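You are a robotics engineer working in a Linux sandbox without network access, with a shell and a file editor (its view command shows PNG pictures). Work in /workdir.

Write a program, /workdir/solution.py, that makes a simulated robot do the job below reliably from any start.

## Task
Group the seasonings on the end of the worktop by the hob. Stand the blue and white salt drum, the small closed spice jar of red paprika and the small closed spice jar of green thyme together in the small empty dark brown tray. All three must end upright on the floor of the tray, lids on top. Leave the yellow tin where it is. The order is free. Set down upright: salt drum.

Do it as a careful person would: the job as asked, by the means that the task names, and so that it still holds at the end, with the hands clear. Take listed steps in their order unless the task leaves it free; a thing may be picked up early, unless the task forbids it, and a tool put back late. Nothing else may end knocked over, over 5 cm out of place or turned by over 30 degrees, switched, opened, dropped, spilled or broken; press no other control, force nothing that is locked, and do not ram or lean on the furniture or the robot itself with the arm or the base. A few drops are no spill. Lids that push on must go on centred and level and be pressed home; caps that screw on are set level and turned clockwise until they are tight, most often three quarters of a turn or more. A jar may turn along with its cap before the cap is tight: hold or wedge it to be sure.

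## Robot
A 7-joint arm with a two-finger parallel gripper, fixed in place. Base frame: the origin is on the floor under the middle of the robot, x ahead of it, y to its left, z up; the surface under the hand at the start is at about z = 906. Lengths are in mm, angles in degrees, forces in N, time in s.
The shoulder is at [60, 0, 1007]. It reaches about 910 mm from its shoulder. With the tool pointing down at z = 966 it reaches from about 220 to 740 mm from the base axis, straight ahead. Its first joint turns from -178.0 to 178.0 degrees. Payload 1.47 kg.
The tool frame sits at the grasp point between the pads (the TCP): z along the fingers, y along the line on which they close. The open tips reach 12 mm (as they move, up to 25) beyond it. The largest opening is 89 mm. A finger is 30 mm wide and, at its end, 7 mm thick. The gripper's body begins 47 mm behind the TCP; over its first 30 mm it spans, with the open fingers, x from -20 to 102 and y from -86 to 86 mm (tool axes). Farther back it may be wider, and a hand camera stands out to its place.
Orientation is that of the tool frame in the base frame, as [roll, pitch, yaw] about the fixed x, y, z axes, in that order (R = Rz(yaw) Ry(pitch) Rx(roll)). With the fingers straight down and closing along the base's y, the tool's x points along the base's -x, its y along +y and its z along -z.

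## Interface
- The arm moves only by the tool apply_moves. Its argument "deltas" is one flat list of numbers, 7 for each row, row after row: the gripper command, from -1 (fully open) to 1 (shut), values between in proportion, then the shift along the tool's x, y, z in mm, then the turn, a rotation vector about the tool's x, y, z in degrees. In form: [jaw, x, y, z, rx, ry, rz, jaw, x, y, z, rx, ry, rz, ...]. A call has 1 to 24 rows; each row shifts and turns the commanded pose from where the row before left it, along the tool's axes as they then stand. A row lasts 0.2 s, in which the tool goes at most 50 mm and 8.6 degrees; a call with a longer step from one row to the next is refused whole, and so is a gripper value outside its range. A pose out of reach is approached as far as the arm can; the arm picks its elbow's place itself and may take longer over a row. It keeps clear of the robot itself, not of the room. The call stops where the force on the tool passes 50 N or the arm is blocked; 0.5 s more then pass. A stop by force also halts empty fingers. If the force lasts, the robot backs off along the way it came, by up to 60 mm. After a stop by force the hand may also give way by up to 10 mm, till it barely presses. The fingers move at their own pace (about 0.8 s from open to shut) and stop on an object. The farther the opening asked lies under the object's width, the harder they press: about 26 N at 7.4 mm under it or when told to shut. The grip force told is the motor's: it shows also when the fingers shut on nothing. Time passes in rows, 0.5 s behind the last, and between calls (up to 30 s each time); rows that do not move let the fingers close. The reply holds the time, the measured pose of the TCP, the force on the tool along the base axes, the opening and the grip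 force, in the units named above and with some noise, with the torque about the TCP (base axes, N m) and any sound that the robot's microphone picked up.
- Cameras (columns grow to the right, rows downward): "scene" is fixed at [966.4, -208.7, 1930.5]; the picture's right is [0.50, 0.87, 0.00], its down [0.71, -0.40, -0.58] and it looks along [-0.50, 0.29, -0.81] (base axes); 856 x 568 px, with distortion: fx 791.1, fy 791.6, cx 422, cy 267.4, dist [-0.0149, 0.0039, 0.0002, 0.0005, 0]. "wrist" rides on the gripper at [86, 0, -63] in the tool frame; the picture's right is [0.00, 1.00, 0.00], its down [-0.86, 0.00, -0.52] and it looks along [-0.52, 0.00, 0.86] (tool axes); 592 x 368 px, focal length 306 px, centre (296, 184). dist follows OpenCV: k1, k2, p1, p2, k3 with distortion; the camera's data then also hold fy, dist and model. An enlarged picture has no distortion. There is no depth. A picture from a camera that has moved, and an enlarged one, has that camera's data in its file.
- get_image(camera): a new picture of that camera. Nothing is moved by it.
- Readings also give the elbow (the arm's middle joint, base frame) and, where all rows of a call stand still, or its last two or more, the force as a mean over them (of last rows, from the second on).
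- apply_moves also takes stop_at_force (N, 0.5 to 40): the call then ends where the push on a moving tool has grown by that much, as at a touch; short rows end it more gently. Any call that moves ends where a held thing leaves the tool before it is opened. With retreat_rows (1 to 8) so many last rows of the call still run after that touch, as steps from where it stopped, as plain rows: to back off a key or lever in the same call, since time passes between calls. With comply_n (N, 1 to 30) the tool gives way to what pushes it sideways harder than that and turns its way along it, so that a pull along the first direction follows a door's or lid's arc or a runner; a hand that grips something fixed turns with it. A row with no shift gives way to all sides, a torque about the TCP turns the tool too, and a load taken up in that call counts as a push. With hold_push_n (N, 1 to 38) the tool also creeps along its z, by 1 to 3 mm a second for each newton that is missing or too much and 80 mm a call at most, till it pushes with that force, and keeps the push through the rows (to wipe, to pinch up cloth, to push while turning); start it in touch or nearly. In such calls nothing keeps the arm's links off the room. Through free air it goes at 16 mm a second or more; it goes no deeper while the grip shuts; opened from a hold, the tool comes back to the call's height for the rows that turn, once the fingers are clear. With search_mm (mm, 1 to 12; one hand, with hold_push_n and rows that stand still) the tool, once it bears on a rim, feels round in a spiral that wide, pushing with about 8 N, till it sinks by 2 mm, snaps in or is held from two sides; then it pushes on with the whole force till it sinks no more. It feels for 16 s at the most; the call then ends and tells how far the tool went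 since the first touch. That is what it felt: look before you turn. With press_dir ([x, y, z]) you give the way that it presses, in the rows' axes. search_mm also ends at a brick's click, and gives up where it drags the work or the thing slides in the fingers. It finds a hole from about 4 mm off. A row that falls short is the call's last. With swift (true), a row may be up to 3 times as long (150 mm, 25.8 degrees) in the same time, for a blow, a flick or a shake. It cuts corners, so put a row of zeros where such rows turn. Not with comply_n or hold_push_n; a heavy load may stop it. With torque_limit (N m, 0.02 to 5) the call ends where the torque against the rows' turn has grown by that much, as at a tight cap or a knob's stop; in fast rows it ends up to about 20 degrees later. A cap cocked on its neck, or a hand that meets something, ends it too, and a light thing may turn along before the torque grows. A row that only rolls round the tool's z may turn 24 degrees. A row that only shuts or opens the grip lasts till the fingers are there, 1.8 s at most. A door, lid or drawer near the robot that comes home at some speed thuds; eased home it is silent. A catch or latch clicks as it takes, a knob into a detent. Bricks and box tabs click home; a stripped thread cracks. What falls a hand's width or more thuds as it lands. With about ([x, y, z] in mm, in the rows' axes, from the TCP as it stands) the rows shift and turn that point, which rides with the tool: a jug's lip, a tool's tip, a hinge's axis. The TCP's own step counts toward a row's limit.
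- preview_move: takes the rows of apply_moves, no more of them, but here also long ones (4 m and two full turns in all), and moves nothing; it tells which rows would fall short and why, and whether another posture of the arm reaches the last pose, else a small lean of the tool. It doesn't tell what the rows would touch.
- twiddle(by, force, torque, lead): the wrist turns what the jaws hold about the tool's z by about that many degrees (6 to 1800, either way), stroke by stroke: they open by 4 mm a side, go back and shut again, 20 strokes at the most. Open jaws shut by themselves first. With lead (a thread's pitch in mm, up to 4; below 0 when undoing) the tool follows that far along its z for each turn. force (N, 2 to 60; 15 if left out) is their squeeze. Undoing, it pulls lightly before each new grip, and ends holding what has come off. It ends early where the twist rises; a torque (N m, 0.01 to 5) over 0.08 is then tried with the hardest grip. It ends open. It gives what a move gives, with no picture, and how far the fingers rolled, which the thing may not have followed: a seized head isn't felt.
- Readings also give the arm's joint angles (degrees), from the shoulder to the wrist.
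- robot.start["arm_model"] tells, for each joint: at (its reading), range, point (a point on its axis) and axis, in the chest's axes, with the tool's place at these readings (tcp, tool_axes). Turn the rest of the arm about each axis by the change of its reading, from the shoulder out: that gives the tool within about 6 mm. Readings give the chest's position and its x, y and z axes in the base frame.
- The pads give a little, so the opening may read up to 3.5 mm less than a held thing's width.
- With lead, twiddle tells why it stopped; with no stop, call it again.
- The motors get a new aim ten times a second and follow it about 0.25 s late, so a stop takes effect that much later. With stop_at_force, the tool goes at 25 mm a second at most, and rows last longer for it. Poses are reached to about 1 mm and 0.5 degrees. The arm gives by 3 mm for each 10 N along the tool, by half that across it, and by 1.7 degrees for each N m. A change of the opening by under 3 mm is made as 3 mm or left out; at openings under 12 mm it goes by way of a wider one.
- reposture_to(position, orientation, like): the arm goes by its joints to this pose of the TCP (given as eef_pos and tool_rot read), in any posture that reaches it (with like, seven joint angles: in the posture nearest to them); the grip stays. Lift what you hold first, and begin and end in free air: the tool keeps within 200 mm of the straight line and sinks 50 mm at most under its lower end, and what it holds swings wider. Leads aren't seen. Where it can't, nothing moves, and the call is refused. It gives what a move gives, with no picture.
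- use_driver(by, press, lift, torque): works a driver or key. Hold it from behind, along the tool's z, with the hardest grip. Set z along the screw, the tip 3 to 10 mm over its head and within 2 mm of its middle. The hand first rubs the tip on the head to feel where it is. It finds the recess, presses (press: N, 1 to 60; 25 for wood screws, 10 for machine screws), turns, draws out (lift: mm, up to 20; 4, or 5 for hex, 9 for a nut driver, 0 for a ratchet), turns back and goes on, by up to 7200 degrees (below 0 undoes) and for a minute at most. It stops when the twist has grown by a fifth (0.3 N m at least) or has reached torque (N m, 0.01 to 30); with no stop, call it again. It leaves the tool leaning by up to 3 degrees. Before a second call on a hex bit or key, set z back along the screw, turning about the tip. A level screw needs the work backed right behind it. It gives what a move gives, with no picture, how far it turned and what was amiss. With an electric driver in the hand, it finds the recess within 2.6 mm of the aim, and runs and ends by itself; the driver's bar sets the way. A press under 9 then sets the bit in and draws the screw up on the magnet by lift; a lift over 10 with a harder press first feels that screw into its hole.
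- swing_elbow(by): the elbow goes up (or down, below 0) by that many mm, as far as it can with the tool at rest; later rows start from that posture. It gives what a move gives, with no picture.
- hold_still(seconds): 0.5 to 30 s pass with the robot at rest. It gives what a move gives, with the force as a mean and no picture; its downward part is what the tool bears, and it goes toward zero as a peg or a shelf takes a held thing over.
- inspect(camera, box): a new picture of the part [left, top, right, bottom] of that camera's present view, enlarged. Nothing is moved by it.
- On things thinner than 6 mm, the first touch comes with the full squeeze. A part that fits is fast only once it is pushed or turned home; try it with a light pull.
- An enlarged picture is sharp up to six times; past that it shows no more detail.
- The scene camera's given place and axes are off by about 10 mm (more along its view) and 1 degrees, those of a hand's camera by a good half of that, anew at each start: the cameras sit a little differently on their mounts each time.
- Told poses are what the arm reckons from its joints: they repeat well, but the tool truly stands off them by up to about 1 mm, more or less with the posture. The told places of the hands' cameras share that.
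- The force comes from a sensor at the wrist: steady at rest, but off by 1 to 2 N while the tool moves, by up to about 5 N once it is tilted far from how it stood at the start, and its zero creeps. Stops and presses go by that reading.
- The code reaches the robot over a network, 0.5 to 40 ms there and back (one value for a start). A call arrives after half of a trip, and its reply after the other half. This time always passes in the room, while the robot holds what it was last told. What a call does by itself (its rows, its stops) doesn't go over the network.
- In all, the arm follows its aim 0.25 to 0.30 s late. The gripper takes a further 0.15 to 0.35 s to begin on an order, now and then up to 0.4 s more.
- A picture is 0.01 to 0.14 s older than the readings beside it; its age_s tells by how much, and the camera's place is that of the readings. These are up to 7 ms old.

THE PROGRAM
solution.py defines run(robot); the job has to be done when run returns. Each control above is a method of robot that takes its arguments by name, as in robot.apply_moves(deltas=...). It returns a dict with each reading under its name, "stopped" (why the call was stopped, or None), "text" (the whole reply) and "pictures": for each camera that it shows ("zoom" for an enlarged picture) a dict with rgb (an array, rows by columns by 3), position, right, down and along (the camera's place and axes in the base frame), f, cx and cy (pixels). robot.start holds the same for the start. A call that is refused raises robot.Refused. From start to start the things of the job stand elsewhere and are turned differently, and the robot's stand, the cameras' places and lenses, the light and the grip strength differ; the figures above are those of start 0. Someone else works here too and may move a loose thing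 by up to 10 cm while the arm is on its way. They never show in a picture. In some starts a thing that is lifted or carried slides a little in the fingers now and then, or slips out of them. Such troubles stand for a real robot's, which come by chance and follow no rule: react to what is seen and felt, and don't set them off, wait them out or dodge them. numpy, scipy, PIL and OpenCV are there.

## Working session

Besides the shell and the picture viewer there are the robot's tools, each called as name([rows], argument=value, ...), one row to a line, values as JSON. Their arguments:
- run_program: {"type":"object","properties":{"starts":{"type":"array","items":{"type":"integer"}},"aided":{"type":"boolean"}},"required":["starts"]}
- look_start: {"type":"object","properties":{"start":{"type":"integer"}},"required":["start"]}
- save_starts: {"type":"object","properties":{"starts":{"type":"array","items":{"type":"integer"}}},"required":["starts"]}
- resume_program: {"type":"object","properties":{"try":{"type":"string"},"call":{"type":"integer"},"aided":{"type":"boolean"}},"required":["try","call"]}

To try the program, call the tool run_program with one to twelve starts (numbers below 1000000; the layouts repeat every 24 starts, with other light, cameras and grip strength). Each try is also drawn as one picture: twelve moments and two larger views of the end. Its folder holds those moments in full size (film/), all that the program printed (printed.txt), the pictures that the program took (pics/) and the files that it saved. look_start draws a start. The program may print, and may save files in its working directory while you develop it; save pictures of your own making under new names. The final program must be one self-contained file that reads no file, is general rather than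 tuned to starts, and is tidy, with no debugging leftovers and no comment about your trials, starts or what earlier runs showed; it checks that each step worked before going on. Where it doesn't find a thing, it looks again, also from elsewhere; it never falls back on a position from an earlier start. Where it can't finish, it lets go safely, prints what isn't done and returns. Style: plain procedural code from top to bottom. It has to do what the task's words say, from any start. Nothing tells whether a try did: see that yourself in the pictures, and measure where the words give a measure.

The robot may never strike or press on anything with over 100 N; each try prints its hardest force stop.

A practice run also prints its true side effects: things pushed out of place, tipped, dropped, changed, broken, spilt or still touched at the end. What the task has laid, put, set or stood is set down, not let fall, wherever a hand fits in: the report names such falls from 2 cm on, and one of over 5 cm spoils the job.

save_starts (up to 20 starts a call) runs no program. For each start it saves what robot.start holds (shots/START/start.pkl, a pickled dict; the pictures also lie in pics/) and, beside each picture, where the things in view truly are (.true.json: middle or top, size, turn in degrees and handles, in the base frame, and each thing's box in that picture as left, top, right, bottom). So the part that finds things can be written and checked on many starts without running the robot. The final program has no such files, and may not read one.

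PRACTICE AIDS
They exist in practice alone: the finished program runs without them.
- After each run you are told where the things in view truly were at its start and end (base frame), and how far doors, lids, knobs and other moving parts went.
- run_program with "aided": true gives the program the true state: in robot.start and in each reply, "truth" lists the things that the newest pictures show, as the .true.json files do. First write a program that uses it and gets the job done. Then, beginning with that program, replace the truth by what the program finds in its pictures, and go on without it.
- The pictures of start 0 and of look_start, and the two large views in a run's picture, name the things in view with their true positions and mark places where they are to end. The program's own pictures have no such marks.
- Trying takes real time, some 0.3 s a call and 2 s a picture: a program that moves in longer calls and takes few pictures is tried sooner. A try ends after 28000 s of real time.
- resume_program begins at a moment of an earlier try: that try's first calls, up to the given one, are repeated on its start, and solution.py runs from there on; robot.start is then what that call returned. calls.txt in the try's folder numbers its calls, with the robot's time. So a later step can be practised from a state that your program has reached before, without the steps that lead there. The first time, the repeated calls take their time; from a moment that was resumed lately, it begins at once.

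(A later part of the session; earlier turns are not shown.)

```bash
cd /workdir && cat parts/d_see.py
```

```text
# ---------------------------------------------------------------- pictures

def make_view(picture):
    """A picture with its camera's data."""
    return {'rgb': picture['rgb'].astype('f4'), 'eye': np.array(picture['position'], float),
            'axes': np.column_stack([picture[key] for key in ('right', 'down', 'along')]),
            'focal': picture['f'], 'centre': np.array([picture['cx'], picture['cy']]) - 0.5,
            'bend': picture.get('dist', [0])[0], 'mount': np.zeros(6), 'fingers': []}


def project(view, points, mount=None):
    """Pixels of points. The mount is the camera's shift and turn from where it is said to be."""
    mount = view['mount'] if mount is None else mount
    local = (points - view['eye'] - view['axes'] @ mount[:3]) @ (view['axes'] @ cv2.Rodrigues(np.radians(mount[3:]))[0])
    xy = local[..., :2] / np.maximum(local[..., 2:], 1)
    if view['bend']:
        xy = xy * (1 + view['bend'] * np.minimum(dot(xy, xy), 2)[..., None])
    return view['centre'] + view['focal'] * xy


def sample(image, pixels):
    """Values of an image at pixels (N, M, 2); zero outside of it."""
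    return cv2.remap(image, np.clip(pixels, -9, 9999).astype('f4'), None, cv2.INTER_LINEAR)


def finger_hulls(world):
    """Points round each finger, where the hand now is."""
    half, tip = world['reading']['width'] / 2, finger_reach(world['reading']['width'])
    finger = np.vstack([grid([-16, 16], [half - 1, half + 9], [tip + 1]),
                        grid([-16, 16], [half - 3, half + 22], [tip - 45])])
    return [world['pose'][:3] + (finger * [1, side, 1]) @ world['axes'].T for side in (-1, 1)]


def open_pixels(view, things):
    """Mask of the pixels that neither the fingers nor the given things cover."""
    mask = np.ones(view['rgb'].shape[:2], 'u1')
    for hull in view['fingers'] + [placed(pose, thing_surface(name)) for name, pose in things.items()]:
        if ((hull - view['eye']) @ view['axes'][:, 2]).max() > 0:
            cv2.fillConvexPoly(mask, cv2.convexHull(np.clip(project(view, hull), -9000, 9000).astype('i4')), 0)
    return cv2.erode(mask, np.ones((7, 7))).astype('f4')


def in_front(view, name, pose, things):
    """Those of the things that may hide the named one."""
    def distance(at):
        return np.linalg.norm((at[:3] - view['eye'])[:2])
    return {other: at for other, at in things.items()
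            if other != name and other in SIZES and (name not in SIZES or distance(at) < distance(pose))}


def tints(rgb):
    """Logarithms of red over green, of green over blue and of brightness."""
    logs = np.log(np.concatenate([rgb, rgb.mean(-1, keepdims=True)], -1) + 8)
    return np.stack([logs[..., 0] - logs[..., 1], logs[..., 1] - logs[..., 2], logs[..., 3]], -1)


def contrast(a, b):
    """How much two colours differ, in brightness and above all in hue."""
    change = (a - b) / ((a + b).mean(-1, keepdims=True) / 2 + 25)
    return np.hypot(change.mean(-1), 3 * change.std(-1))


def worktop_tint(views, worktop=None):
    """The worktop's colour in a camera's pictures; it stands in for a white balance."""
    if worktop is None:
        seen = np.vstack([tints(view['rgb'][2::4, 2::4]).reshape(-1, 3) for view in views])
    else:
        spots = placed(worktop, grid(np.arange(30, 650, 10), np.arange(10, 360, 10), [0]))[:, None]
        seen = np.vstack([tints(sample(view['rgb'], project(view, spots)))[:, 0] for view in views])
    red, yellow, light = seen.T
    tan = (red > 0.07) & (red < 0.32) & (yellow > 0.24 - 0.1 * (worktop is not None)) & (yellow < 0.62) & (light > 3.8)
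    return np.median(seen[tan], axis=0) if tan.sum() > 50 else WORKTOP_TINT


def sort_colours(view, tint):
    """Give a view maps of how well each pixel fits each colour."""
    seen = tints(cv2.GaussianBlur(view['rgb'], (0, 0), 0.8)) - tint + WORKTOP_TINT * [1, 1, 0]
    red, yellow, light = np.moveaxis(seen.astype('f4'), -1, 0)
    lime = 0.4 * yellow - red
    dull = ramp(yellow, -0.15, -0.05) * ramp(red, 0.35, 0.22)
    view['colours'] = {
        'any': np.ones_like(light),
        'red': ramp(red, 0.24, 0.42),
        'green': ramp(lime, 0.05, 0.14) * ramp(yellow, 0.2, 0.33) * ramp(light, 0.3, 0.05),
        'yellow': ramp(lime, 0.04, 0.11) * ramp(yellow, 0.34, 0.48) * ramp(light, -0.25, 0.1),
        'blue': ramp(yellow, 0.03, -0.15),
        'white': ramp(light, 0.15, 0.5) * ramp(yellow, 0.42, 0.28),
        'grey': dull * ramp(yellow, 0.22, 0.13) * ramp(red, 0.1, 0.04) * ramp(light, 0.45, 0.15),
        'dark': dull * ramp(yellow + 0.35 * light, 0.17, 0.03),
        'tan': ramp(yellow, 0.18, 0.3) * ramp(np.abs(lime), 0.12, 0.06) * ramp(light, -0.8, -0.5),
        'sheen': ramp(2 * lime + light, -0.1, 1.4) * ramp(yellow, 0.2, 0.35),
    }


# ---------------------------------------------------------------- finding things by their colours

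def find_worktop(views):
    """The worktop's frame, and by how much it beats the best guess that is turned otherwise."""
    x, y = np.meshgrid(*[np.arange(-1500, 1500, 5.0)] * 2)
    total = 0
    for view in views:
        layers = np.dstack([view['colours'][key] for key in ('tan', 'dark', 'sheen', 'any')])
        pixels = project(view, np.dstack([x, y, np.full(x.shape, TOP)]))
        total = total + sample(layers * open_pixels(view, {})[..., None], pixels)
    plan = total[..., :3] / np.maximum(total[..., 3:], 1)
    plan[..., 2] = cv2.morphologyEx(plan[..., 2], cv2.MORPH_TOPHAT, np.ones((7, 7)))

    def best_place(angle, step, plan):
        u, v = np.meshgrid(*[np.arange(-1300, 1500, step)] * 2)
        pattern = np.zeros((int(1080 / step), int(900 / step), 3), 'f4')
        for corners, weights in WORKTOP_ZONES:
            u0, u1, v0, v1 = np.round((np.array(corners) + 120) / step).astype(int)
            pattern[v0:v1, u0:u1] += weights
        seen = sample(plan, (turned(np.dstack([u, v]), angle) + 1500) / 5)
        score = cv2.matchTemplate(seen, pattern, cv2.TM_CCORR) * (step / 100) ** 2
        origin = np.dstack([u, v])[:score.shape[0], :score.shape[1]] + 120 - step / 2
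        score[(np.linalg.norm(origin + [250, 200], axis=-1) > 950) | (origin < 0).all(-1)] = -np.inf
        return score.max(), angle, turned(origin.reshape(-1, 2)[score.argmax()], angle)

    blurred = cv2.GaussianBlur(plan, (0, 0), 1.0)
    guesses = sorted((best_place(angle, 10.0, blurred) for angle in range(0, 360, 3)), key=lambda g: -g[0])
    rival = next(guess for guess in guesses if abs(wrap(guess[1] - guesses[0][1])) > 20)
    _, angle, origin = max((best_place(guesses[0][1] + turn, 5.0, plan) for turn in range(-2, 3)), key=lambda g: g[0])
    return np.r_[origin, TOP, angle, 0], guesses[0][0] - rival[0]


def colour_parts(name):
    """A thing's two parts: points and their normals in its own axes, and the colours that they may have."""
    if name == 'tray':
        spots = grid(np.linspace(-1, 1, 7), np.linspace(-1, 1, 5))
        border = spots[np.abs(spots).max(1) == 1]
        parts = [np.c_[xy, np.full(len(xy), level)] for xy, level in
                 ((spots * (TRAY_HALF - 8), TRAY_HEIGHT - 5), (border * (TRAY_HALF + 10), 10))]
        return [(points, 0 * points + UP, colours) for points, colours in zip(parts, COLOURS[name][1:])]
    (radius, height), (band, lid_colours, body_colours) = SIZES[name], COLOURS[name]
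    top = lid_radius(name)
    out = np.c_[turned(np.array([1.0, 0]), np.arange(0, 360, 30)), np.zeros(12)]
    lid = np.vstack([out * (top - 2.5), out[::2] * top / 2]) + UP * height / 2
    upper = np.vstack([out * top + UP * (level - height / 2) for level in np.arange(height - 9, band + 8, -22)] or [out[:0]])
    body = np.vstack([out * radius + UP * (level - height / 2) for level in np.linspace(5, band, 4)])
    return [(np.vstack([lid, upper]), np.vstack([0 * lid + UP, unit(upper * [1, 1, 0])]), lid_colours),
            (body, unit(body * [1, 1, 0]), body_colours)]


def colour_match(views, masks, name, poses):
    """How well each pose shows a thing's colours, from 0 to 1."""
    def part_match(images, poses, points, normals):
        points, normals = placed(poses, points), normals @ np.swapaxes(body_axes(poses), -1, -2)
        hits, seen = 1, 3
        for view, image in zip(views, images):
            values = sample(image, project(view, points))
            facing = np.maximum(dot(normals, unit(view['eye'] - points)), 0)
            hits, seen = hits + dot(facing, values[..., 0]), seen + dot(facing, values[..., 1])
        return hits / seen

    match = 1
    for points, normals, colours in colour_parts(name):
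        fits = [np.minimum(sum(share * view['colours'][key] for key, share in colours.items()), 1) for view in views]
        images = [np.dstack([fit * mask, mask]) for fit, mask in zip(fits, masks)]
        match = match * np.concatenate([part_match(images, part, points, normals) for part in in_parts(poses, 2000)])
    return np.sqrt(match)


def alike(name, poses, pose):
    """Which of the poses are turned much like the given one; only the tray shows how it is turned."""
    return (np.abs(wrap(2 * (poses[:, 3] - pose[3]))) < 90) | (name != 'tray')


def colour_peaks(views, masks, name, poses, count):
    """Yields the poses that match best and lie apart, each improved on a finer grid."""
    match = colour_match(views, masks, name, poses)
    for _ in range(count):
        pose = poses[match.argmax()]
        close = np.linalg.norm((poses - pose)[:, :2], axis=1) < (22 if name in WANTED else 35)
        match[close & alike(name, poses, pose)] = 0
        if name == 'tray':
            near = grid(*[np.arange(-9, 10, 2)] * 2, [0], np.arange(-9, 10, 3), [0])
        elif is_upright(pose):
            near = grid(*[np.arange(-9, 10, 1.5)] * 2, [0], [0], [0])
        else:
            near = grid(*[np.arange(-9, 10, 3)] * 2, [0, 8, 16], np.arange(-12, 13, 6), np.arange(-16, 17, 8))
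        fine = colour_match(views, masks, name, pose + near)
        weights = np.exp((fine - fine.max()) / 0.01)
        yield pose + weights @ near / weights.sum()


def resting_poses(world, name, tilts=(0,)):
    """Poses all over the end of the worktop, the tray's floor included."""
    step, headings = (12, range(0, 180, 15)) if name == 'tray' else (14, range(0, 360, 24)) if any(tilts) else (8, [0])
    front, back, hob = (20, 620, 335) if name == 'tray' else (0, 660, 390)
    poses = grid(np.arange(front, back, step), np.arange(front, hob, step), [TOP], headings, tilts)
    poses[:, :2] = from_frame(world['worktop'], poses)
    if name != 'tray':
        poses[:, 2] = floor_level(world, poses) + half_height(name, poses)
    return poses


# ---------------------------------------------------------------- fitting outlines to edges

def cylinder_edges(radius, low, high, eye, ends):
    """Points and directions of the edges that a cylinder shows to an eye, in its own axes."""
    out = np.c_[turned(np.array([1.0, 0]), np.arange(0, 360, 12)), np.zeros(30)]
    faces = out @ eye > radius
    points, ways = [], []
    for level, shows, bevel in ((low, eye[2] < low, 1.3 * (radius > CAP_RADIUS)), (high, eye[2] > high, 0))[:ends]:
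        points += list(((radius - bevel) * out + level * UP)[faces != shows])
        ways += list(np.cross(UP, out)[faces != shows])
    if np.hypot(*eye[:2]) > radius + 0.1 * abs(eye[2]):
        for side, level in grid([-1, 1], np.arange(low + 4, high, 10)):
            angle = np.arctan2(eye[1], eye[0]) + side * np.arccos(radius / np.hypot(*eye[:2]))
            points.append([radius * np.cos(angle), radius * np.sin(angle), level])
            ways.append(UP)
    elif ends == 1:
        return [], []
    return points, ways


def model_edges(name, eye):
    """Points and directions of the edges that a thing, the tray or the worktop shows to an eye."""
    points, ways = [], []
    if name == 'worktop':
        for a, b in WORKTOP_EDGES:
            count = int(np.linalg.norm(b - a) / 25)
            points += list(np.linspace(a, b, count))
            ways += [unit(b - a)] * count
    elif name == 'tray':
        for angle, share in grid([0, 90, 180, 270], np.linspace(-0.95, 0.95, 12)):
            out = np.r_[turned(np.array([1.0, 0]), angle), 0]
            way = np.cross(UP, out)
            points.append(out * np.r_[TRAY_HALF - 1.8, 0] + share * way * np.r_[TRAY_HALF - TRAY_CORNER, 0] + TRAY_HEIGHT * UP)
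            ways.append(way)
    else:
        radius, height = SIZES[name]
        points, ways = cylinder_edges(radius, -height / 2, height / 2 - 27 * (name in JARS), eye, 2 - (name in JARS))
        if name in JARS:
            cap = cylinder_edges(CAP_RADIUS, height / 2 - CAP_HEIGHT, height / 2, eye, 2)
            points, ways = points + cap[0], ways + cap[1]
    return np.reshape(points, (-1, 3)), np.reshape(ways, (-1, 3))


def find_edges(view, name, pose, things, reach):
    """The model's points in sight, and for each the best edge within reach: pixel, normal and weight."""
    local, ways = model_edges(name, (view['eye'] - pose[:3]) @ body_axes(pose))
    points = placed(pose, local)
    pixels = project(view, points)
    shown = sample(open_pixels(view, in_front(view, name, pose, things)), np.vstack([pixels, [0, 0]])[:, None])[:-1, 0] > 0.99
    if not shown.any():
        return local[:0], pixels[:0], pixels[:0], np.zeros(0)
    local, ways, points, pixels = local[shown], ways[shown], points[shown], pixels[shown]
    along = unit(project(view, placed(pose, local + ways)) - pixels)
    normals = along[:, ::-1] * [1, -1]
    scale = view['focal'] / np.linalg.norm(points - view['eye'], axis=1, keepdims=True)
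    span = np.clip(reach * scale, 1.5, 24)
    steps = np.arange(-np.ceil(span.max()) - 2, np.ceil(span.max()) + 2.1, 0.5)
    lines = pixels[:, None] + steps[:, None] * normals[:, None]
    colours = np.mean([sample(view['rgb'], lines + k * along[:, None]) for k in (-2, -1, 0, 1, 2)], axis=0)
    strength = contrast(colours[:, 4:], colours[:, :-4])
    before, here, after, steps = strength[:, :-2], strength[:, 1:-1], strength[:, 2:], steps[3:-3]
    inside = sample(view['colours']['any'], lines)
    peaks = (here >= np.maximum(before, after)) & (np.abs(steps) <= span) & (inside[:, 6:] * inside[:, :-6] > 0.99)
    best = np.arange(len(local)), (peaks * np.sqrt(here) * np.exp(-0.5 * (steps / span) ** 2)).argmax(1)
    a, b, c = before[best], here[best], after[best]
    offset = steps[best[1]] + 0.25 * np.clip((c - a) / np.maximum(2 * b - a - c, 1e-6), -1, 1)
    return local, pixels + offset[:, None] * normals, normals / np.maximum(scale, 1), peaks[best] * ramp(b, 0.05, 0.3)


def freedoms(name, pose):
    """The ways in which the pose of a thing at rest may be wrong, each by a likely amount."""
    ways = np.diag([10.0, 10, 4, 6, 4])
    return ways[[0, 1, 3]] if name not in SIZES else ways[:2] if is_upright(pose) else ways


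def fit_edges(views, poses, things, reaches, calibrate=False):
    """Shift the poses, and the camera's mount if asked, till the outlines lie on the edges."""
    first = dict(poses)
    ways = {name: freedoms(name, pose) for name, pose in poses.items()}
    cuts = np.cumsum([len(ways[name]) for name in first])

    def unpack(x):
        *steps, mount = np.split(x, cuts)
        return {name: first[name] + step @ ways[name] for name, step in zip(first, steps)}, mount * MOUNT_SPREAD if calibrate else None

    def misses(x):
        now, mount = unpack(x)
        return np.concatenate([0.5 * x] + [weight * dot(project(view, placed(now[name], local), mount) - pixels, normals)
                                           for view, name, (local, pixels, normals, weight) in edges])

    x = np.r_[np.zeros(cuts[-1]), (views[0]['mount'] / MOUNT_SPREAD)[:6 * calibrate]]
    for reach in reaches:
        edges = [(view, name, find_edges(view, name, pose, {**things, **poses}, reach))
                 for view in views for name, pose in poses.items()]
        x = least_squares(misses, x, loss='cauchy', f_scale=reach / 4, max_nfev=10).x
        poses, mount = unpack(x)
        for view in views if calibrate else ():
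            view['mount'] = mount
    return poses


def edge_support(views, name, pose, things):
    """How many points of an outline are in sight, and the share of them that lie on an edge."""
    weights = np.concatenate([find_edges(view, name, pose, things, 1.6)[3] for view in views])
    return len(weights), weights.sum() / max(len(weights), 1)


# ---------------------------------------------------------------- knowing where things are

def weigh_up(views, masks, name, guess, others):
    """A guess fitted to the edges, with the evidence for it: 0 to 1 each for its outline and its colours."""
    pose = fit_edges(views, {name: guess}, others, (14, 7, 4, 2.5) if len(views) > 1 else (7, 4, 2.5))[name]
    count, support = edge_support(views, name, pose, others)
    return pose, support * ramp(count, 0, ENOUGH_EDGE), colour_match(views, masks, name, pose[None])[0]


def guesses(world, views, masks, name):
    """Yields poses at which a thing may be, the likely ones first: upright, then leaning or lying."""
    if name in known_poses(world):
        yield known_poses(world)[name]
    yield from colour_peaks(views, masks, name, resting_poses(world, name), 3 if name in WANTED else 12)
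    if name in WANTED:
        yield from colour_peaks(views, masks, name, resting_poses(world, name, (25, 58, 90)), 3)


def locate(world, views, name, others):
    """A thing's pose from several views, or None."""
    masks = [open_pixels(view, others) for view in views]
    finds = []
    for guess in guesses(world, views, masks, name):
        finds.append(weigh_up(views, masks, name, guess, others))
        pose, edges, colours = max(finds, key=lambda find: find[1] + find[2])
        if len(finds) > 1 and edges > (0.87 if name == 'tray' else 0.7) and colours > 0.5:
            break
    return pose if edges > 0.4 and colours > 0.3 else None


def known_poses(world):
    return {**world['things'], **({} if world['tray'] is None else {'tray': world['tray']})}


def note_pose(world, name, pose):
    if name == 'tray':
        world['tray'] = pose
    else:
        world['things'][name] = pose


def calibrate(world, views):
    """Work out the worktop's frame and colour and the wrist camera's true mount from views of the same scene."""
    for _ in range(2):
        world['tint'] = worktop_tint(views, world['worktop'])
        for view in views:
            sort_colours(view, world['tint'])
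        world['worktop'] = find_worktop(views)[0]
    poses = {}
    for name in COLOURS:
        masks = [open_pixels(view, poses) for view in views]
        poses[name] = next(colour_peaks(views, masks, name, resting_poses(world, name), 1))
    world['worktop'] = fit_edges(views, {**poses, 'worktop': world['worktop']}, {}, (12, 8, 5, 3), True)['worktop']


def locate_all(world, views):
    """Note the poses of the tray and all things; returns the names of those that were not found."""
    found = {}
    for name in COLOURS:
        pose = locate(world, views, name, found)
        if pose is not None:
            found[name] = pose
    world['tray'] = found.get('tray', world['tray'])
    for name, pose in found.items():
        if name in SIZES and is_upright(pose):
            pose[2:] = floor_level(world, pose) + SIZES[name][1] / 2, 0, 0
    found = fit_edges(views, {**found, 'worktop': world['worktop']}, {}, (5, 3, 2, 2), not world['calibrated'])
    world.update(worktop=found.pop('worktop'), mount=views[0]['mount'])
    world['things'] = {name: pose for name, pose in world['things'].items() if name not in WANTED}
    for name, pose in found.items():
        note_pose(world, name, pose)
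    return [name for name in COLOURS if name not in found]


def review(world, view, focus):
    """Check the known poses against one view and refine those in focus; returns whether anything has moved."""
    moved = False
    for name, known in known_poses(world).items():
        others = {other: pose for other, pose in world['things'].items() if other != name}
        if name == world['held'] or edge_support([view], name, known, others)[0] < ENOUGH_EDGE:
            continue
        masks = [open_pixels(view, in_front(view, name, known, others))]
        pose, edges, colours = weigh_up([view], masks, name, known, others)
        if edges < (0.87 if name == 'tray' else 0.62):
            poses = resting_poses(world, name)
            poses = poses[(np.linalg.norm((poses - known)[:, :2], axis=1) < 115) & alike(name, poses, known)]
            rival = weigh_up([view], masks, name, next(colour_peaks([view], masks, name, poses, 1)), others)
            if rival[1] > max(edges + 0.05, 0.62) and rival[2] > max(colours + 0.05, 0.45):
                pose, edges, colours = rival
        shift = np.linalg.norm((pose - known)[:2])
        if edges < (0.45 if name in focus else 0.3) - 0.12 * world['doubts'].count(name):
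            world['doubts'].append(name)
            raise Trouble(f'the {name} is not where it was')
        if edges > 0.62 and shift > (5 if name in focus else 10):
            note_pose(world, name, pose)
            moved = True
        elif edges > 0.62 and name in focus:
            note_pose(world, name, (pose + known) / 2)
    return moved


# ---------------------------------------------------------------- watching the held thing

def mark_match(view, name, pose, things):
    """For each of the slides, how well the bands under the lid show where they should."""
    height, (colour, bands) = SIZES[name][1], LID_MARKS[name]
    eye = (view['eye'] - pose[:3]) @ body_axes(pose)
    front = turned(unit(eye[:2]) * lid_radius(name), np.arange(-30, 31, 5))
    levels = np.arange(0.25, height + 6, 0.5)
    pixels = project(view, placed(pose, np.c_[front, np.zeros(len(front))] + (levels - height / 2)[:, None, None] * UP))
    mask = open_pixels({**view, 'fingers': []}, things)
    marked, seen = sample(view['colours'][colour] * mask, pixels).mean(1), sample(mask, pixels).mean(1)
    match = 1
    for low, high, shows in bands:
        band = (levels + SLIDES[:, None] > low) & (levels + SLIDES[:, None] < high)
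        share = band @ marked / (band @ seen + 1)
        match = match * (share if shows else 1 - share)
    return match


def rim_match(view, name, pose, things):
    """For each of the slides, how well the lid's far rim lies on an edge; it shows after a long slide."""
    slide, x, y = grid(SLIDES, np.arange(-3, 4), np.arange(-2, 3)).T
    centres = np.c_[x, y, SIZES[name][1] / 2 - slide][:, None]
    out = np.c_[turned(np.array([1.0, 0]), np.linspace(100, 260, 22)), np.zeros(22)]
    image = np.dstack([cv2.GaussianBlur(view['rgb'], (0, 0), 0.8), open_pixels(view, things)])
    inner, outer = (sample(image, project(view, placed(pose, centres + out * (lid_radius(name) + step))))
                    for step in (-0.8, 0.8))
    seen = inner[..., 3] * outer[..., 3]
    match = dot(ramp(contrast(inner[..., :3], outer[..., :3]), 0.05, 0.25), seen) / (seen.sum(1) + 3)
    return match.reshape(len(SLIDES), -1).max(1) * (SLIDES > 16)


def measure_slide(world, view):
    """How far the held thing has slid out along its axis; a deep grip has the lid out of sight."""
    name = world['held']
    pose = held_pose(world['pose'], world['grip'])
    things = in_front(view, name, pose, world['things'])
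    match = mark_match(view, name, pose, things)
    if match.max() < 0.45 and world['grip'][3] >= 0:
        match = rim_match(view, name, pose, things)
    return SLIDES[match.argmax()] if match.max() >= 0.45 else 0.0
```

```bash
cd /workdir && cat parts/z_dev.py dev.py sh.sh ed.py t25.py t28.py; ls runs | tail -20
```

```text
# ================= development wrapper
import pickle, time, copy, sys, contextlib, traceback
LOG=[]; STATE={}
NAMES={'blue salt drum':'salt','paprika spice jar':'paprika','thyme spice jar':'thyme','yellow chicory tin':'tin','white coarse salt tub':'tub'}
np.set_printoptions(suppress=True,linewidth=200)
class Rec:
    def __init__(s,r): s.r=r; s.start=r.start; s.Refused=r.Refused; LOG.append(('start',{},r.start))
    def __getattr__(s,n):
        def f(**k):
            o=getattr(s.r,n)(**k); LOG.append((n,k,o))
            if 't' in o: STATE['t']=o['t']
            if o.get('truth'): STATE.setdefault('truth',{}).update(_truth(o['truth']))
            if o.get('stopped') and k.get('stop_at_force')!=3: print('   STOP',n,o['stopped'],o['t'],o['eef_pos'],o['ft_force'],o['width'])
            if o.get('sound') or 'thud' in o.get('text',''): print('   SOUND',o.get('sound'),o.get('t'))
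            return o
        return f
def _truth(tr):
    T={}
    for t in tr:
        if t['name'] in NAMES: T[NAMES[t['name']]]=np.r_[t['centre'],0,t['tilt']]
        if t['name']=='condiment tray' and 'centre' in t: T['tray']=np.r_[t['centre'][:2],TOP,t['yaw']+90,0]
    return T
def _errs(world,names=None):
    T=STATE.get('truth',{}); P=known_poses(world)
    return ' '.join(n[:3]+str(np.r_[(P[n]-T[n])[:3 if n==world['held'] else 2],[(P[n][3]-T[n][3]+90)%180-90][:n=='tray'],[P[n][4],T[n][4]][:2*int(max(abs(P[n][4]),T[n][4])>3)]].round(1).tolist()).replace(' ','') for n in P if n in T and (names is None or n in names))
def _snap(world): return copy.deepcopy({k:v for k,v in world.items() if k!='reading'}|{'width':world['reading']['width']})
def _wrap(name,after):
    f=globals()[name]
    def g(*a,**k):
        t0=time.process_time(); r=f(*a,**k); after(r,time.process_time()-t0,*a); return r
    globals()[name]=g
_look=look
def look(robot,world):
    v=_look(robot,world); LOG.append(('look',sys._getframe(1).f_code.co_name,_snap(world))); return v
_n=lambda: sum(l[0]=='look' for l in LOG)-1
_wrap('find_worktop',lambda r,dt,V: print('worktop',len(V),r[0].round(),round(float(r[1]),1)))
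_wrap('locate_all',lambda r,dt,w,V: print('survey',STATE.get('t'),'look',_n(),'missing',r,_errs(w),'mount',w['mount'].round(1)))
_wrap('choose_transfer',lambda p,dt,w: p and print('PLAN',STATE.get('t'),p['name'],p['aim'],round(p['cost']),p['grip'].round(),p['grasp'].round(),p['place'].round(),round(dt,1)))
_wrap('review',lambda r,dt,w,v,f: (r or f) and print('  review',_n(),'MOVED' if r else '',_errs(w,None if r else list(f)+[w['held']]),round(dt,1)))
_wrap('follow_load',lambda r,dt,w,v: r and print('  SLIDE',_n(),r,w['reading']['width'],_errs(w,[w['held']])))
_wrap('lower',lambda r,dt,rb,w,p: print('  touch',round(float(r),1),w['reading']['ft_force'],w['reading']['width']))
_run=run
def run(robot):
    robot=Rec(robot)
    try:
        with open('out.txt','w') as f, contextlib.redirect_stdout(f):
            try: _run(robot)
            except BaseException: traceback.print_exc(file=f)
            print('END',STATE.get('t'),len(LOG))
    finally: pickle.dump(LOG,open('log.pkl','wb'))
import time,sys,pickle
from data import *
import kit
from mont import mont
for f in ('a_head','b_plan','d_see'): exec(compile(open(f'/workdir/parts/{f}.py').read(),f,'exec'))
def view_of(l):
    tag,st,r=l; v=make_view(r['pictures']['wrist']); v['fingers']=finger_hulls({'pose':st['pose'],'axes':st['axes'],'reading':{'width':st['width']}}); return v
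def truths(ls):
    T={}
    for l in ls: T.update(true_state(l[2]))
    for n in T:
        if n in SIZES and l[1]['held']!=n: T[n][2]=TOP+SIZES[n][1]/2+4*(T[n][2]-TOP-SIZES[n][1]/2>2); T[n][4]=0
    if 'tray' in T: T['tray']=np.r_[T['tray'][:2],TOP,T['tray'][2],0]
    return T
def draw(view,poses,edges=(),z=2):
    im=cv2.resize((255*(view['rgb'][...,::-1]/255)**0.7).astype('u1'),None,fx=z,fy=z,interpolation=cv2.INTER_CUBIC)
    for n,p in poses.items():
        l,_=model_edges(n,(view['eye']-p[:3])@body_axes(p))
        for q in project(view,placed(p,l)):
            if np.abs(q).max()<2000: cv2.circle(im,tuple(((q+.5)*z-.5).round().astype(int).tolist()),1,(0,255,0),-1)
    for v,n,(l,f,nn,w) in edges:
        if v is view:
            for q,ww in zip(f,w):
                if ww>0.2: cv2.circle(im,tuple(((q+.5)*z-.5).round().astype(int).tolist()),1,(255,0,255),-1)
    for h in view['fingers']: cv2.polylines(im,[cv2.convexHull((np.clip(project(view,h),-3000,3000)*z).astype('i4'))],True,(255,255,0))
    return im
def true_worktop(run,L=None):
    s=int(run.split('start')[1])%24; L=L or looks(run)
    K={t['name']:t['centre'] for tag,st,r in L for t in r['truth'] if 'knob' in t['name']}
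    a=kit.YAW[s]
    return np.r_[np.array(K['front right ring knob'][:2])-turned(np.array([105.,405]),a),TOP,a,0]

np.set_printoptions(suppress=True,linewidth=220)
def shot_worktop(s):
    R,t=kit.frame(s%24); return np.r_[R@[250,-390]+t,TOP,kit.YAW[s%24],0]
def plan_map(w,routes=(),title=''):
    im=np.full((560,800,3),255,'u1'); P=lambda p:tuple((to_frame(w['worktop'],np.asarray(p))*[1,-1]+[100,500]).round().astype(int).tolist())
    for b in ROOM: cv2.rectangle(im,(int(b[0,0]+100),int(500-b[1,0])),(int(b[0,1]+100),int(500-b[1,1])),(200,200,200) if b[2,0] else (90,90,90))
    C={'salt':(255,0,0),'paprika':(0,0,255),'thyme':(0,160,0),'tin':(0,200,230),'tub':(150,150,150)}
    cv2.polylines(im,[np.array([P(from_frame(w['tray'],TRAY_HALF*k)) for k in([1,1],[1,-1],[-1,-1],[-1,1])])],True,(0,60,120),2)
    for n,p in w['things'].items(): cv2.circle(im,P(p),SIZES[n][0],C[n],-1)
    for n,r in routes:
        cv2.polylines(im,[np.array([P(p) for p in r])],False,C[n],2)
        for p in r: cv2.line(im,P(p),P(p[:2]+turned(np.array([30.,0]),p[3])),(0,0,0),1)
    cv2.putText(im,title,(5,25),0,.8,(0,0,0),2); return im
def wlooks(run):
    L=pickle.load(open(f'/workdir/runs/{run}/log.pkl','rb')); out=[]
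    for i,(n,k,w) in enumerate(L):
        if n=='look':
            r=L[i-1][2]; w['reading']=next(o for m,_,o in L[i::-1] if m!='look' and 'eef_pos' in o); v=make_view(r['pictures']['wrist']); v.update(pose=w['pose'],fingers=finger_hulls(w),mount=w['mount'])
            sort_colours(v,worktop_tint([v]) if w['tint'] is None else w['tint']); out.append((k,w,v,r))
    return out
def label(v,t):
    im=(255*(v['rgb'][...,::-1]/255)**0.7).astype('u1'); cv2.putText(im,t,(5,22),0,.7,(0,255,255),2); return im
#!/bin/sh
# brief log
r=$1; shift
for s in "$@"; do echo "=== $s"; grep -v "  review [0-9]*  \|^worktop" runs/${r}_start$s/out.txt | sed 's/ mount.*//; s/^\(survey [0-9.]* look [0-9]* missing \[\]\) [^,]*\[[-0-9.]*,[-0-9.]*\]\( [a-z]*\[[-0-9.]*,[-0-9.]*\]\)* tra/\1 tra/; s/stopped in row \([0-9]*\).*as the tool got/row \1/; s/  */ /g' | cut -c1-190; done
def sub(f,a,b):
    f='/workdir/parts/'+f+'.py'; s=open(f).read(); assert s.count(a)==1,(f,a,s.count(a)); open(f,'w').write(s.replace(a,b))
from dev import *
H=pickle.load(open('tmp/held2.pkl','rb'))+pickle.load(open('tmp/held.pkl','rb'))
t=time.time()
for run,i,n,w,v,e,T in H:
    if run=='009_start74' and i>40: continue
    sort_colours(v,w['tint']); m=measure_slide(w,v); del v['colours']
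    if abs(m-e[2])>6 and e[2]!=10: print(run[4:],f'{i:2d}',n[:4],f"{w['grip'][3]:3.0f}",f'{e[2]:3.0f} :{m:3.0f}')
print((time.time()-t)/len(H))
from dev import *
import glob
out=[]
for run in sorted(os.path.basename(p) for p in glob.glob('runs/01*')):
    for i,(k,w,v,r) in enumerate(wlooks(run)):
        if w['held'] and r.get('truth'):
            T=true_state(r); n=w['held']
            if n not in T: continue
            p=held_pose(w['pose'],w['grip']); e=p[:3]-T[n][:3]
            v={q:v[q] for q in v if q!='colours'}; v['rgb']=v['rgb'].astype('u1')
            out.append((run,i,n,w,v,e,T[n]))
pickle.dump(out,open('tmp/held3.pkl','wb')); print(len(out))
008_start60
008_start62
009_start54
009_start72
009_start74
009_start77
009_start80
009_start83
010_start102
010_start103
010_start104
010_start105
010_start106
010_start107
010_start108
010_start109
010_start110
010_start111
010_start112
010_start113
```

```bash
cd /workdir && ./sh.sh 010 109 102 113 | cut -c1-220
```

```text
=== 109
survey 37.3 look 4 missing [] tra[1.8,-0.1,-0.4]
PLAN 37.3 paprika tray 10 [ 0. 0. 18. 0.] [634. 58. 965. 50. 0.] [395. 173. 969. 50. 0.] 1.6
 touch 0.2 [-0.4, 0.0, 0.3] 39.6
PLAN 85.4 thyme tray 20 [-2. 0. 7. 12.] [650. 300. 955. 100. 12.] [375. 217. 959. 100. 12.] 1.5
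 SLIDE 19 34.5 38.4 thy[1.0,-1.9,-1.3]
Letting go and looking again: the thyme has slipped in the fingers.
 touch -1.1 [-0.7, 0.0, 0.1] 38.4
Letting go and looking again: there is no clear way for the hand.
Letting go and looking again: there is no clear way for the hand.
Letting go and looking again: there is no clear way for the hand.
Letting go and looking again: there is no clear way for the hand.
Letting go and looking again: there is no clear way for the hand.
Letting go and looking again: there is no clear way for the hand.
Letting go and looking again: there is no clear way for the hand.
Letting go and looking again: there is no clear way for the hand.
Letting go and looking again: there is no clear way for the hand.
Letting go and looking again: there is no clear way for the hand.
Letting go and looking again: there is no clear way for the hand.
Not done: not seen standing in the tray: thyme, salt.
END 160.2 120
=== 102
survey 27.4 look 4 missing [] tra[-1.0,-1.3,-0.2]
PLAN 27.4 paprika tray 7 [ 0. 0. 18. 0.] [ 466. -230. 965. -60. 0.] [ 412. -320. 969. -60. 0.] 0.7
 SLIDE 8 37.19629749447904 35.6 pap[-0.3,-0.5,-6.5]
Letting go and looking again: the paprika has slipped in the fingers.
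 touch -6.0 [0.1, -0.1, 0.4] 35.6
survey 91.7 look 13 missing [] tra[-0.0,-1.5,-0.2]
PLAN 91.7 paprika tray 8 [ 0. 0. 18. 0.] [ 466. -232. 965. -110. 0.] [ 459. -311. 969. -110. 0.] 0.6
 touch 0.2 [0.1, 0.1, -0.2] 39.6
PLAN 128.4 thyme tray 19 [ 2. 0. 7. -12.] [ 500. -531. 955. -190. -12.] [ 412. -322. 959. -180. -12.] 1.3
 touch 0.1 [-0.1, 0.6, 0.7] 39.6
PLAN 171.7 salt tray 33 [-34. 0. 38. 42.] [ 328. -743. 1013. -50. 42.] [ 451. -381. 1017. -70. 42.] 4.2
 STOP apply_moves stopped in row 7: the held thing left the tool; the commanded pose is now the measured one 197.6 [383.1, -686.4, 1054.7] [0.1, -0.7, -0.8] 54.8
Letting go and looking again: a move was stopped by a touch.
survey 234.5 look 43 missing [] tra[-0.4,-2.8,0.6]
PLAN 234.5 thyme aside 15 [ 2. 0. 7. -12.] [ 411. -321. 959. -150. -12.] [ 384. -231. 955. -150. -12.] 4.4
 touch 0.5 [-0.4, 0.7, 0.0] 40.0
PLAN 278.3 thyme tray 14 [ 2. 0. 7. -12.] [ 384. -231. 955. -150. -12.] [ 413. -323. 959. -150. -12.] 1.3
 touch 0.5 [-0.3, 0.7, 0.4] 40.0
PLAN 310.7 paprika aside 16 [ 2. 0. 7. -12.] [ 459. -309. 959. -150. -12.] [ 464. -211. 955. -150. -12.] 4.5
 touch -0.2 [-0.1, 0.6, 0.3] 39.6
PLAN 347.7 paprika tray 18 [ 2. 0. 7. -12.] [ 463. -211. 955. -180. -12.] [ 459. -312. 959. -180. -12.] 1.6
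 touch 2.8 [0.3, 0.4, 0.4] 39.6
PLAN 382.2 thyme aside 19 [ 2. 0. 7. -12.] [ 412. -324. 959. -180. -12.] [ 384. -231. 955. -180. -12.] 5.9
 review 84 MOVED tin[-2.4,-3.3] tub[-0.4,-4.3] sal[-2.0,-4.2] pap[-0.8,-1.7] thy[6.5,0.4] tra[-1.2,-2.8,0.2] 0.1
survey 431.7 look 88 missing [] tra[-0.8,-0.9,-0.1]
PLAN 431.7 thyme aside 24 [-2. 0. 7. 12.] [ 413. -323. 959. 0. 12.] [ 323. -351. 955. 0. 12.] 7.1
 touch 0.2 [0.3, 0.3, 0.6] 39.6
PLAN 474.3 thyme tray 17 [-2. 0. 7. 12.] [ 324. -351. 955. 0. 12.] [ 412. -321. 959. -0. 12.] 1.7
 SLIDE 101 21.5 39.6 thy[-1.3,-0.9,-1.0]
Letting go and looking again: the thyme has slipped in the fingers.
 touch -1.2 [-0.2, 0.5, 0.4] 39.6
survey 526.8 look 106 missing [] tra[-0.9,-1.6,-0.0]
PLAN 526.8 thyme tray 17 [ 2. 0. 7. -12.] [ 324. -353. 955. -180. -12.] [ 412. -321. 959. -180. -12.] 1.5
 touch 0.4 [-0.4, 0.6, 0.2] 39.6
PLAN 564.9 paprika aside 21 [ 2. 0. 7. -12.] [ 458. -313. 959. -180. -12.] [ 464. -211. 955. -180. -12.] 4.9
 touch -0.5 [-0.4, 0.2, 0.2] 39.6
PLAN 604.1 paprika tray 17 [ 2. 0. 7. -12.] [ 464. -212. 955. -180. -12.] [ 459. -312. 959. -180. -12.] 1.6
 touch 0.9 [-0.5, 1.1, 0.8] 39.6
survey 662.0 look 136 missing [] tra[-0.7,-1.1,-0.2]
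survey 692.4 look 140 missing [] tra[-0.4,-2.1,0.7]
Not done: not seen standing in the tray: salt.
END 692.4 532
=== 113
survey 28.1 look 4 missing [] tra[-0.1,0.3,-0.6]
PLAN 28.1 paprika tray 8 [ 0. 0. 18. 0.] [ 493. 19. 965. -120. 0.] [ 319. 166. 969. -120. 0.] 0.7
 SLIDE 8 18.5 39.5 pap[-0.2,-0.9,-0.2]
Letting go and looking again: the paprika has slipped in the fingers.
 touch 0.3 [0.2, 0.5, 0.4] 39.5
survey 86.4 look 13 missing [] tra[0.0,0.5,-0.6]
PLAN 86.4 paprika tray 8 [ 0. 0. 18. 0.] [493. 19. 965. 150. 0.] [319. 166. 969. 150. 0.] 0.7
 touch 0.0 [-0.3, 0.0, 0.1] 39.5
PLAN 130.7 thyme tray 17 [ 2. 0. 7. -12.] [539. 295. 955. 60. -12.] [351. 201. 959. 60. -12.] 1.4
 SLIDE 30 15.0 40.0 thy[-0.6,-1.1,-14.5]
 touch -13.9 [0.2, 0.3, -0.2] 40.0
PLAN 174.8 salt tray 7 [ 0. 0. 22. 0.] [623. 117. 985. -10. 0.] [385. 139. 989. -30. 0.] 0.1
 review 36 MOVED tin[-1.0,-1.5] tub[0.4,-1.7] sal[-1.6,-1.0] pap[1.4,-1.1] thy[-0.6,-2.1] tra[0.5,-1.1,-0.6] 0.1
PLAN 181.7 salt tray 5 [ 0. 0. 22. 0.] [566. 196. 985. -40. 0.] [385. 139. 989. -30. 0.] 0.1
 SLIDE 40 42.48107224991975 69.2 sal[-0.2,1.0,-0.4]
Letting go and looking again: the salt has slipped in the fingers.
 touch 0.0 [0.4, -0.3, -4.2] 69.2
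survey 227.2 look 45 missing [] tra[0.6,0.3,-0.4]
PLAN 227.2 salt tray 5 [ 0. 0. 22. 0.] [567. 194. 985. 130. 0.] [384. 140. 989. 130. 0.] 0.1
 SLIDE 49 35.29973807077329 67.5 sal[0.6,0.4,-31.5]
Letting go and looking again: the salt has slipped in the fingers.
While letting go: the salt did not touch down.
survey 286.4 look 54 missing [] tra[0.6,0.2,-0.4]
PLAN 286.4 salt tray 6 [ 0. 0. 22. 0.] [565. 192. 985. 160. 0.] [384. 140. 989. 150. 0.] 0.1
 SLIDE 58 39.938946188983664 68.9 sal[2.6,0.6,-0.4]
Letting go and looking again: the salt has slipped in the fingers.
 touch 0.1 [0.5, 0.6, -4.2] 68.9
survey 347.5 look 63 missing [] tra[0.4,0.4,-0.6]
PLAN 347.5 salt tray 6 [ 0. 0. 22. 0.] [564. 190. 985. 100. 0.] [384. 140. 989. 130. 0.] 0.1
 SLIDE 67 35.31873811987202 68.0 sal[0.4,-0.8,-31.3]
Letting go and looking again: the salt has slipped in the fingers.
While letting go: the salt did not touch down.
survey 407.5 look 72 missing [] tra[0.5,0.2,-0.4]
PLAN 407.5 salt tray 6 [ 0. 0. 22. 0.] [564. 190. 985. 70. 0.] [384. 140. 989. 130. 0.] 0.1
 SLIDE 76 35.5402013886827 67.5 sal[0.5,-0.8,-32.4]
Letting go and looking again: the salt has slipped in the fingers.
While letting go: the salt did not touch down.
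survey 466.2 look 81 missing [] tra[0.4,0.6,-0.5]
PLAN 466.2 salt tray 6 [ 0. 0. 22. 0.] [564. 191. 985. 40. 0.] [384. 140. 989. -30. 0.] 0.2
 SLIDE 86 35.76056945030848 67.5 sal[-0.7,-0.1,-29.3]
Letting go and looking again: the salt has slipped in the fingers.
 touch -5.0 [0.4, 0.4, -5.3] 67.5
survey 523.0 look 91 missing [] tin[-0.3,-1.5] tub[0.7,-1.2] sal[0.1,-0.9,88.7,90.0] pap[-0.0,-0.5] thy[-0.2,-0.3] tra[0.6,0.4,-0.5]
PLAN 523.0 thyme aside 17 [ 2. 0. 7. -12.] [351. 203. 959. 40. -12.] [442. 237. 955. 20. -12.] 4.3
 SLIDE 95 14.5 39.5 thy[0.1,-1.0,-13.6]
Letting go and looking again: there is no clear way for the hand.
 touch -14.6 [0.1, 0.5, 0.2] 39.5
survey 596.9 look 100 missing [] tin[-0.3,-1.7] tub[0.8,-1.3] sal[0.1,-1.1,88.8,90.0] pap[-0.0,-0.7] thy[-0.5,-0.4] tra[0.5,0.2,-0.5]
PLAN 596.9 paprika aside 19 [ 2. 0. 7. -12.] [318. 165. 959. 30. -12.] [485. 81. 955. 30. -12.] 4.0
 touch 0.1 [0.5, -0.2, 0.5] 39.5
PLAN 643.9 paprika aside 4 [-2. 0. 7. 12.] [485. 81. 955. 10. 12.] [527. 11. 955. 10. 12.] 0.9
 SLIDE 119 39.5 35.6 pap[1.5,-1.1,2.6]
Letting go and looking again: the paprika has slipped in the fingers.
 touch 3.0 [0.4, 0.2, 0.5] 35.6
survey 697.3 look 124 missing [] tin[-0.2,-1.6] tub[0.8,-1.3] sal[0.2,-1.0,88.8,90.0] pap[-0.3,-0.6] thy[-0.4,-0.1] tra[0.6,0.1,-0.7]
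PLAN 697.3 thyme aside 11 [ 0. 0. 18. 0.] [352. 202. 969. 100. 0.] [442. 238. 965. 110. 0.] 1.9
 touch 0.3 [-0.1, -0.2, 0.5] 40.0
PLAN 734.8 paprika tray 8 [ 0. 0. 18. 0.] [504. 48. 965. 100. 0.] [320. 166. 969. 100. 0.] 1.1
 touch 0.3 [0.2, 0.3, 0.0] 39.5
PLAN 771.7 thyme tray 19 [-2. 0. 7. 12.] [442. 237. 955. 100. 12.] [351. 201. 959. 60. 12.] 2.1
 SLIDE 152 6.5 39.5 thy[-0.8,-1.5,-1.1]
 touch -0.9 [0.3, 0.6, 0.1] 39.5
survey 835.5 look 158 missing [] tin[-0.2,-1.9] tub[1.0,-1.7] sal[0.3,-1.2,88.9,90.0] pap[-0.5,-0.1] thy[-0.4,-0.6] tra[0.7,-0.1,-0.6]
survey 866.9 look 162 missing [] tin[-0.2,-1.4] tub[1.1,-0.8] sal[0.1,-0.9,88.3,90.0] pap[-0.7,0.0] thy[-0.5,-0.4] tra[0.5,0.3,-0.6]
Not done: not seen standing in the tray: salt.
END 866.9 669
```

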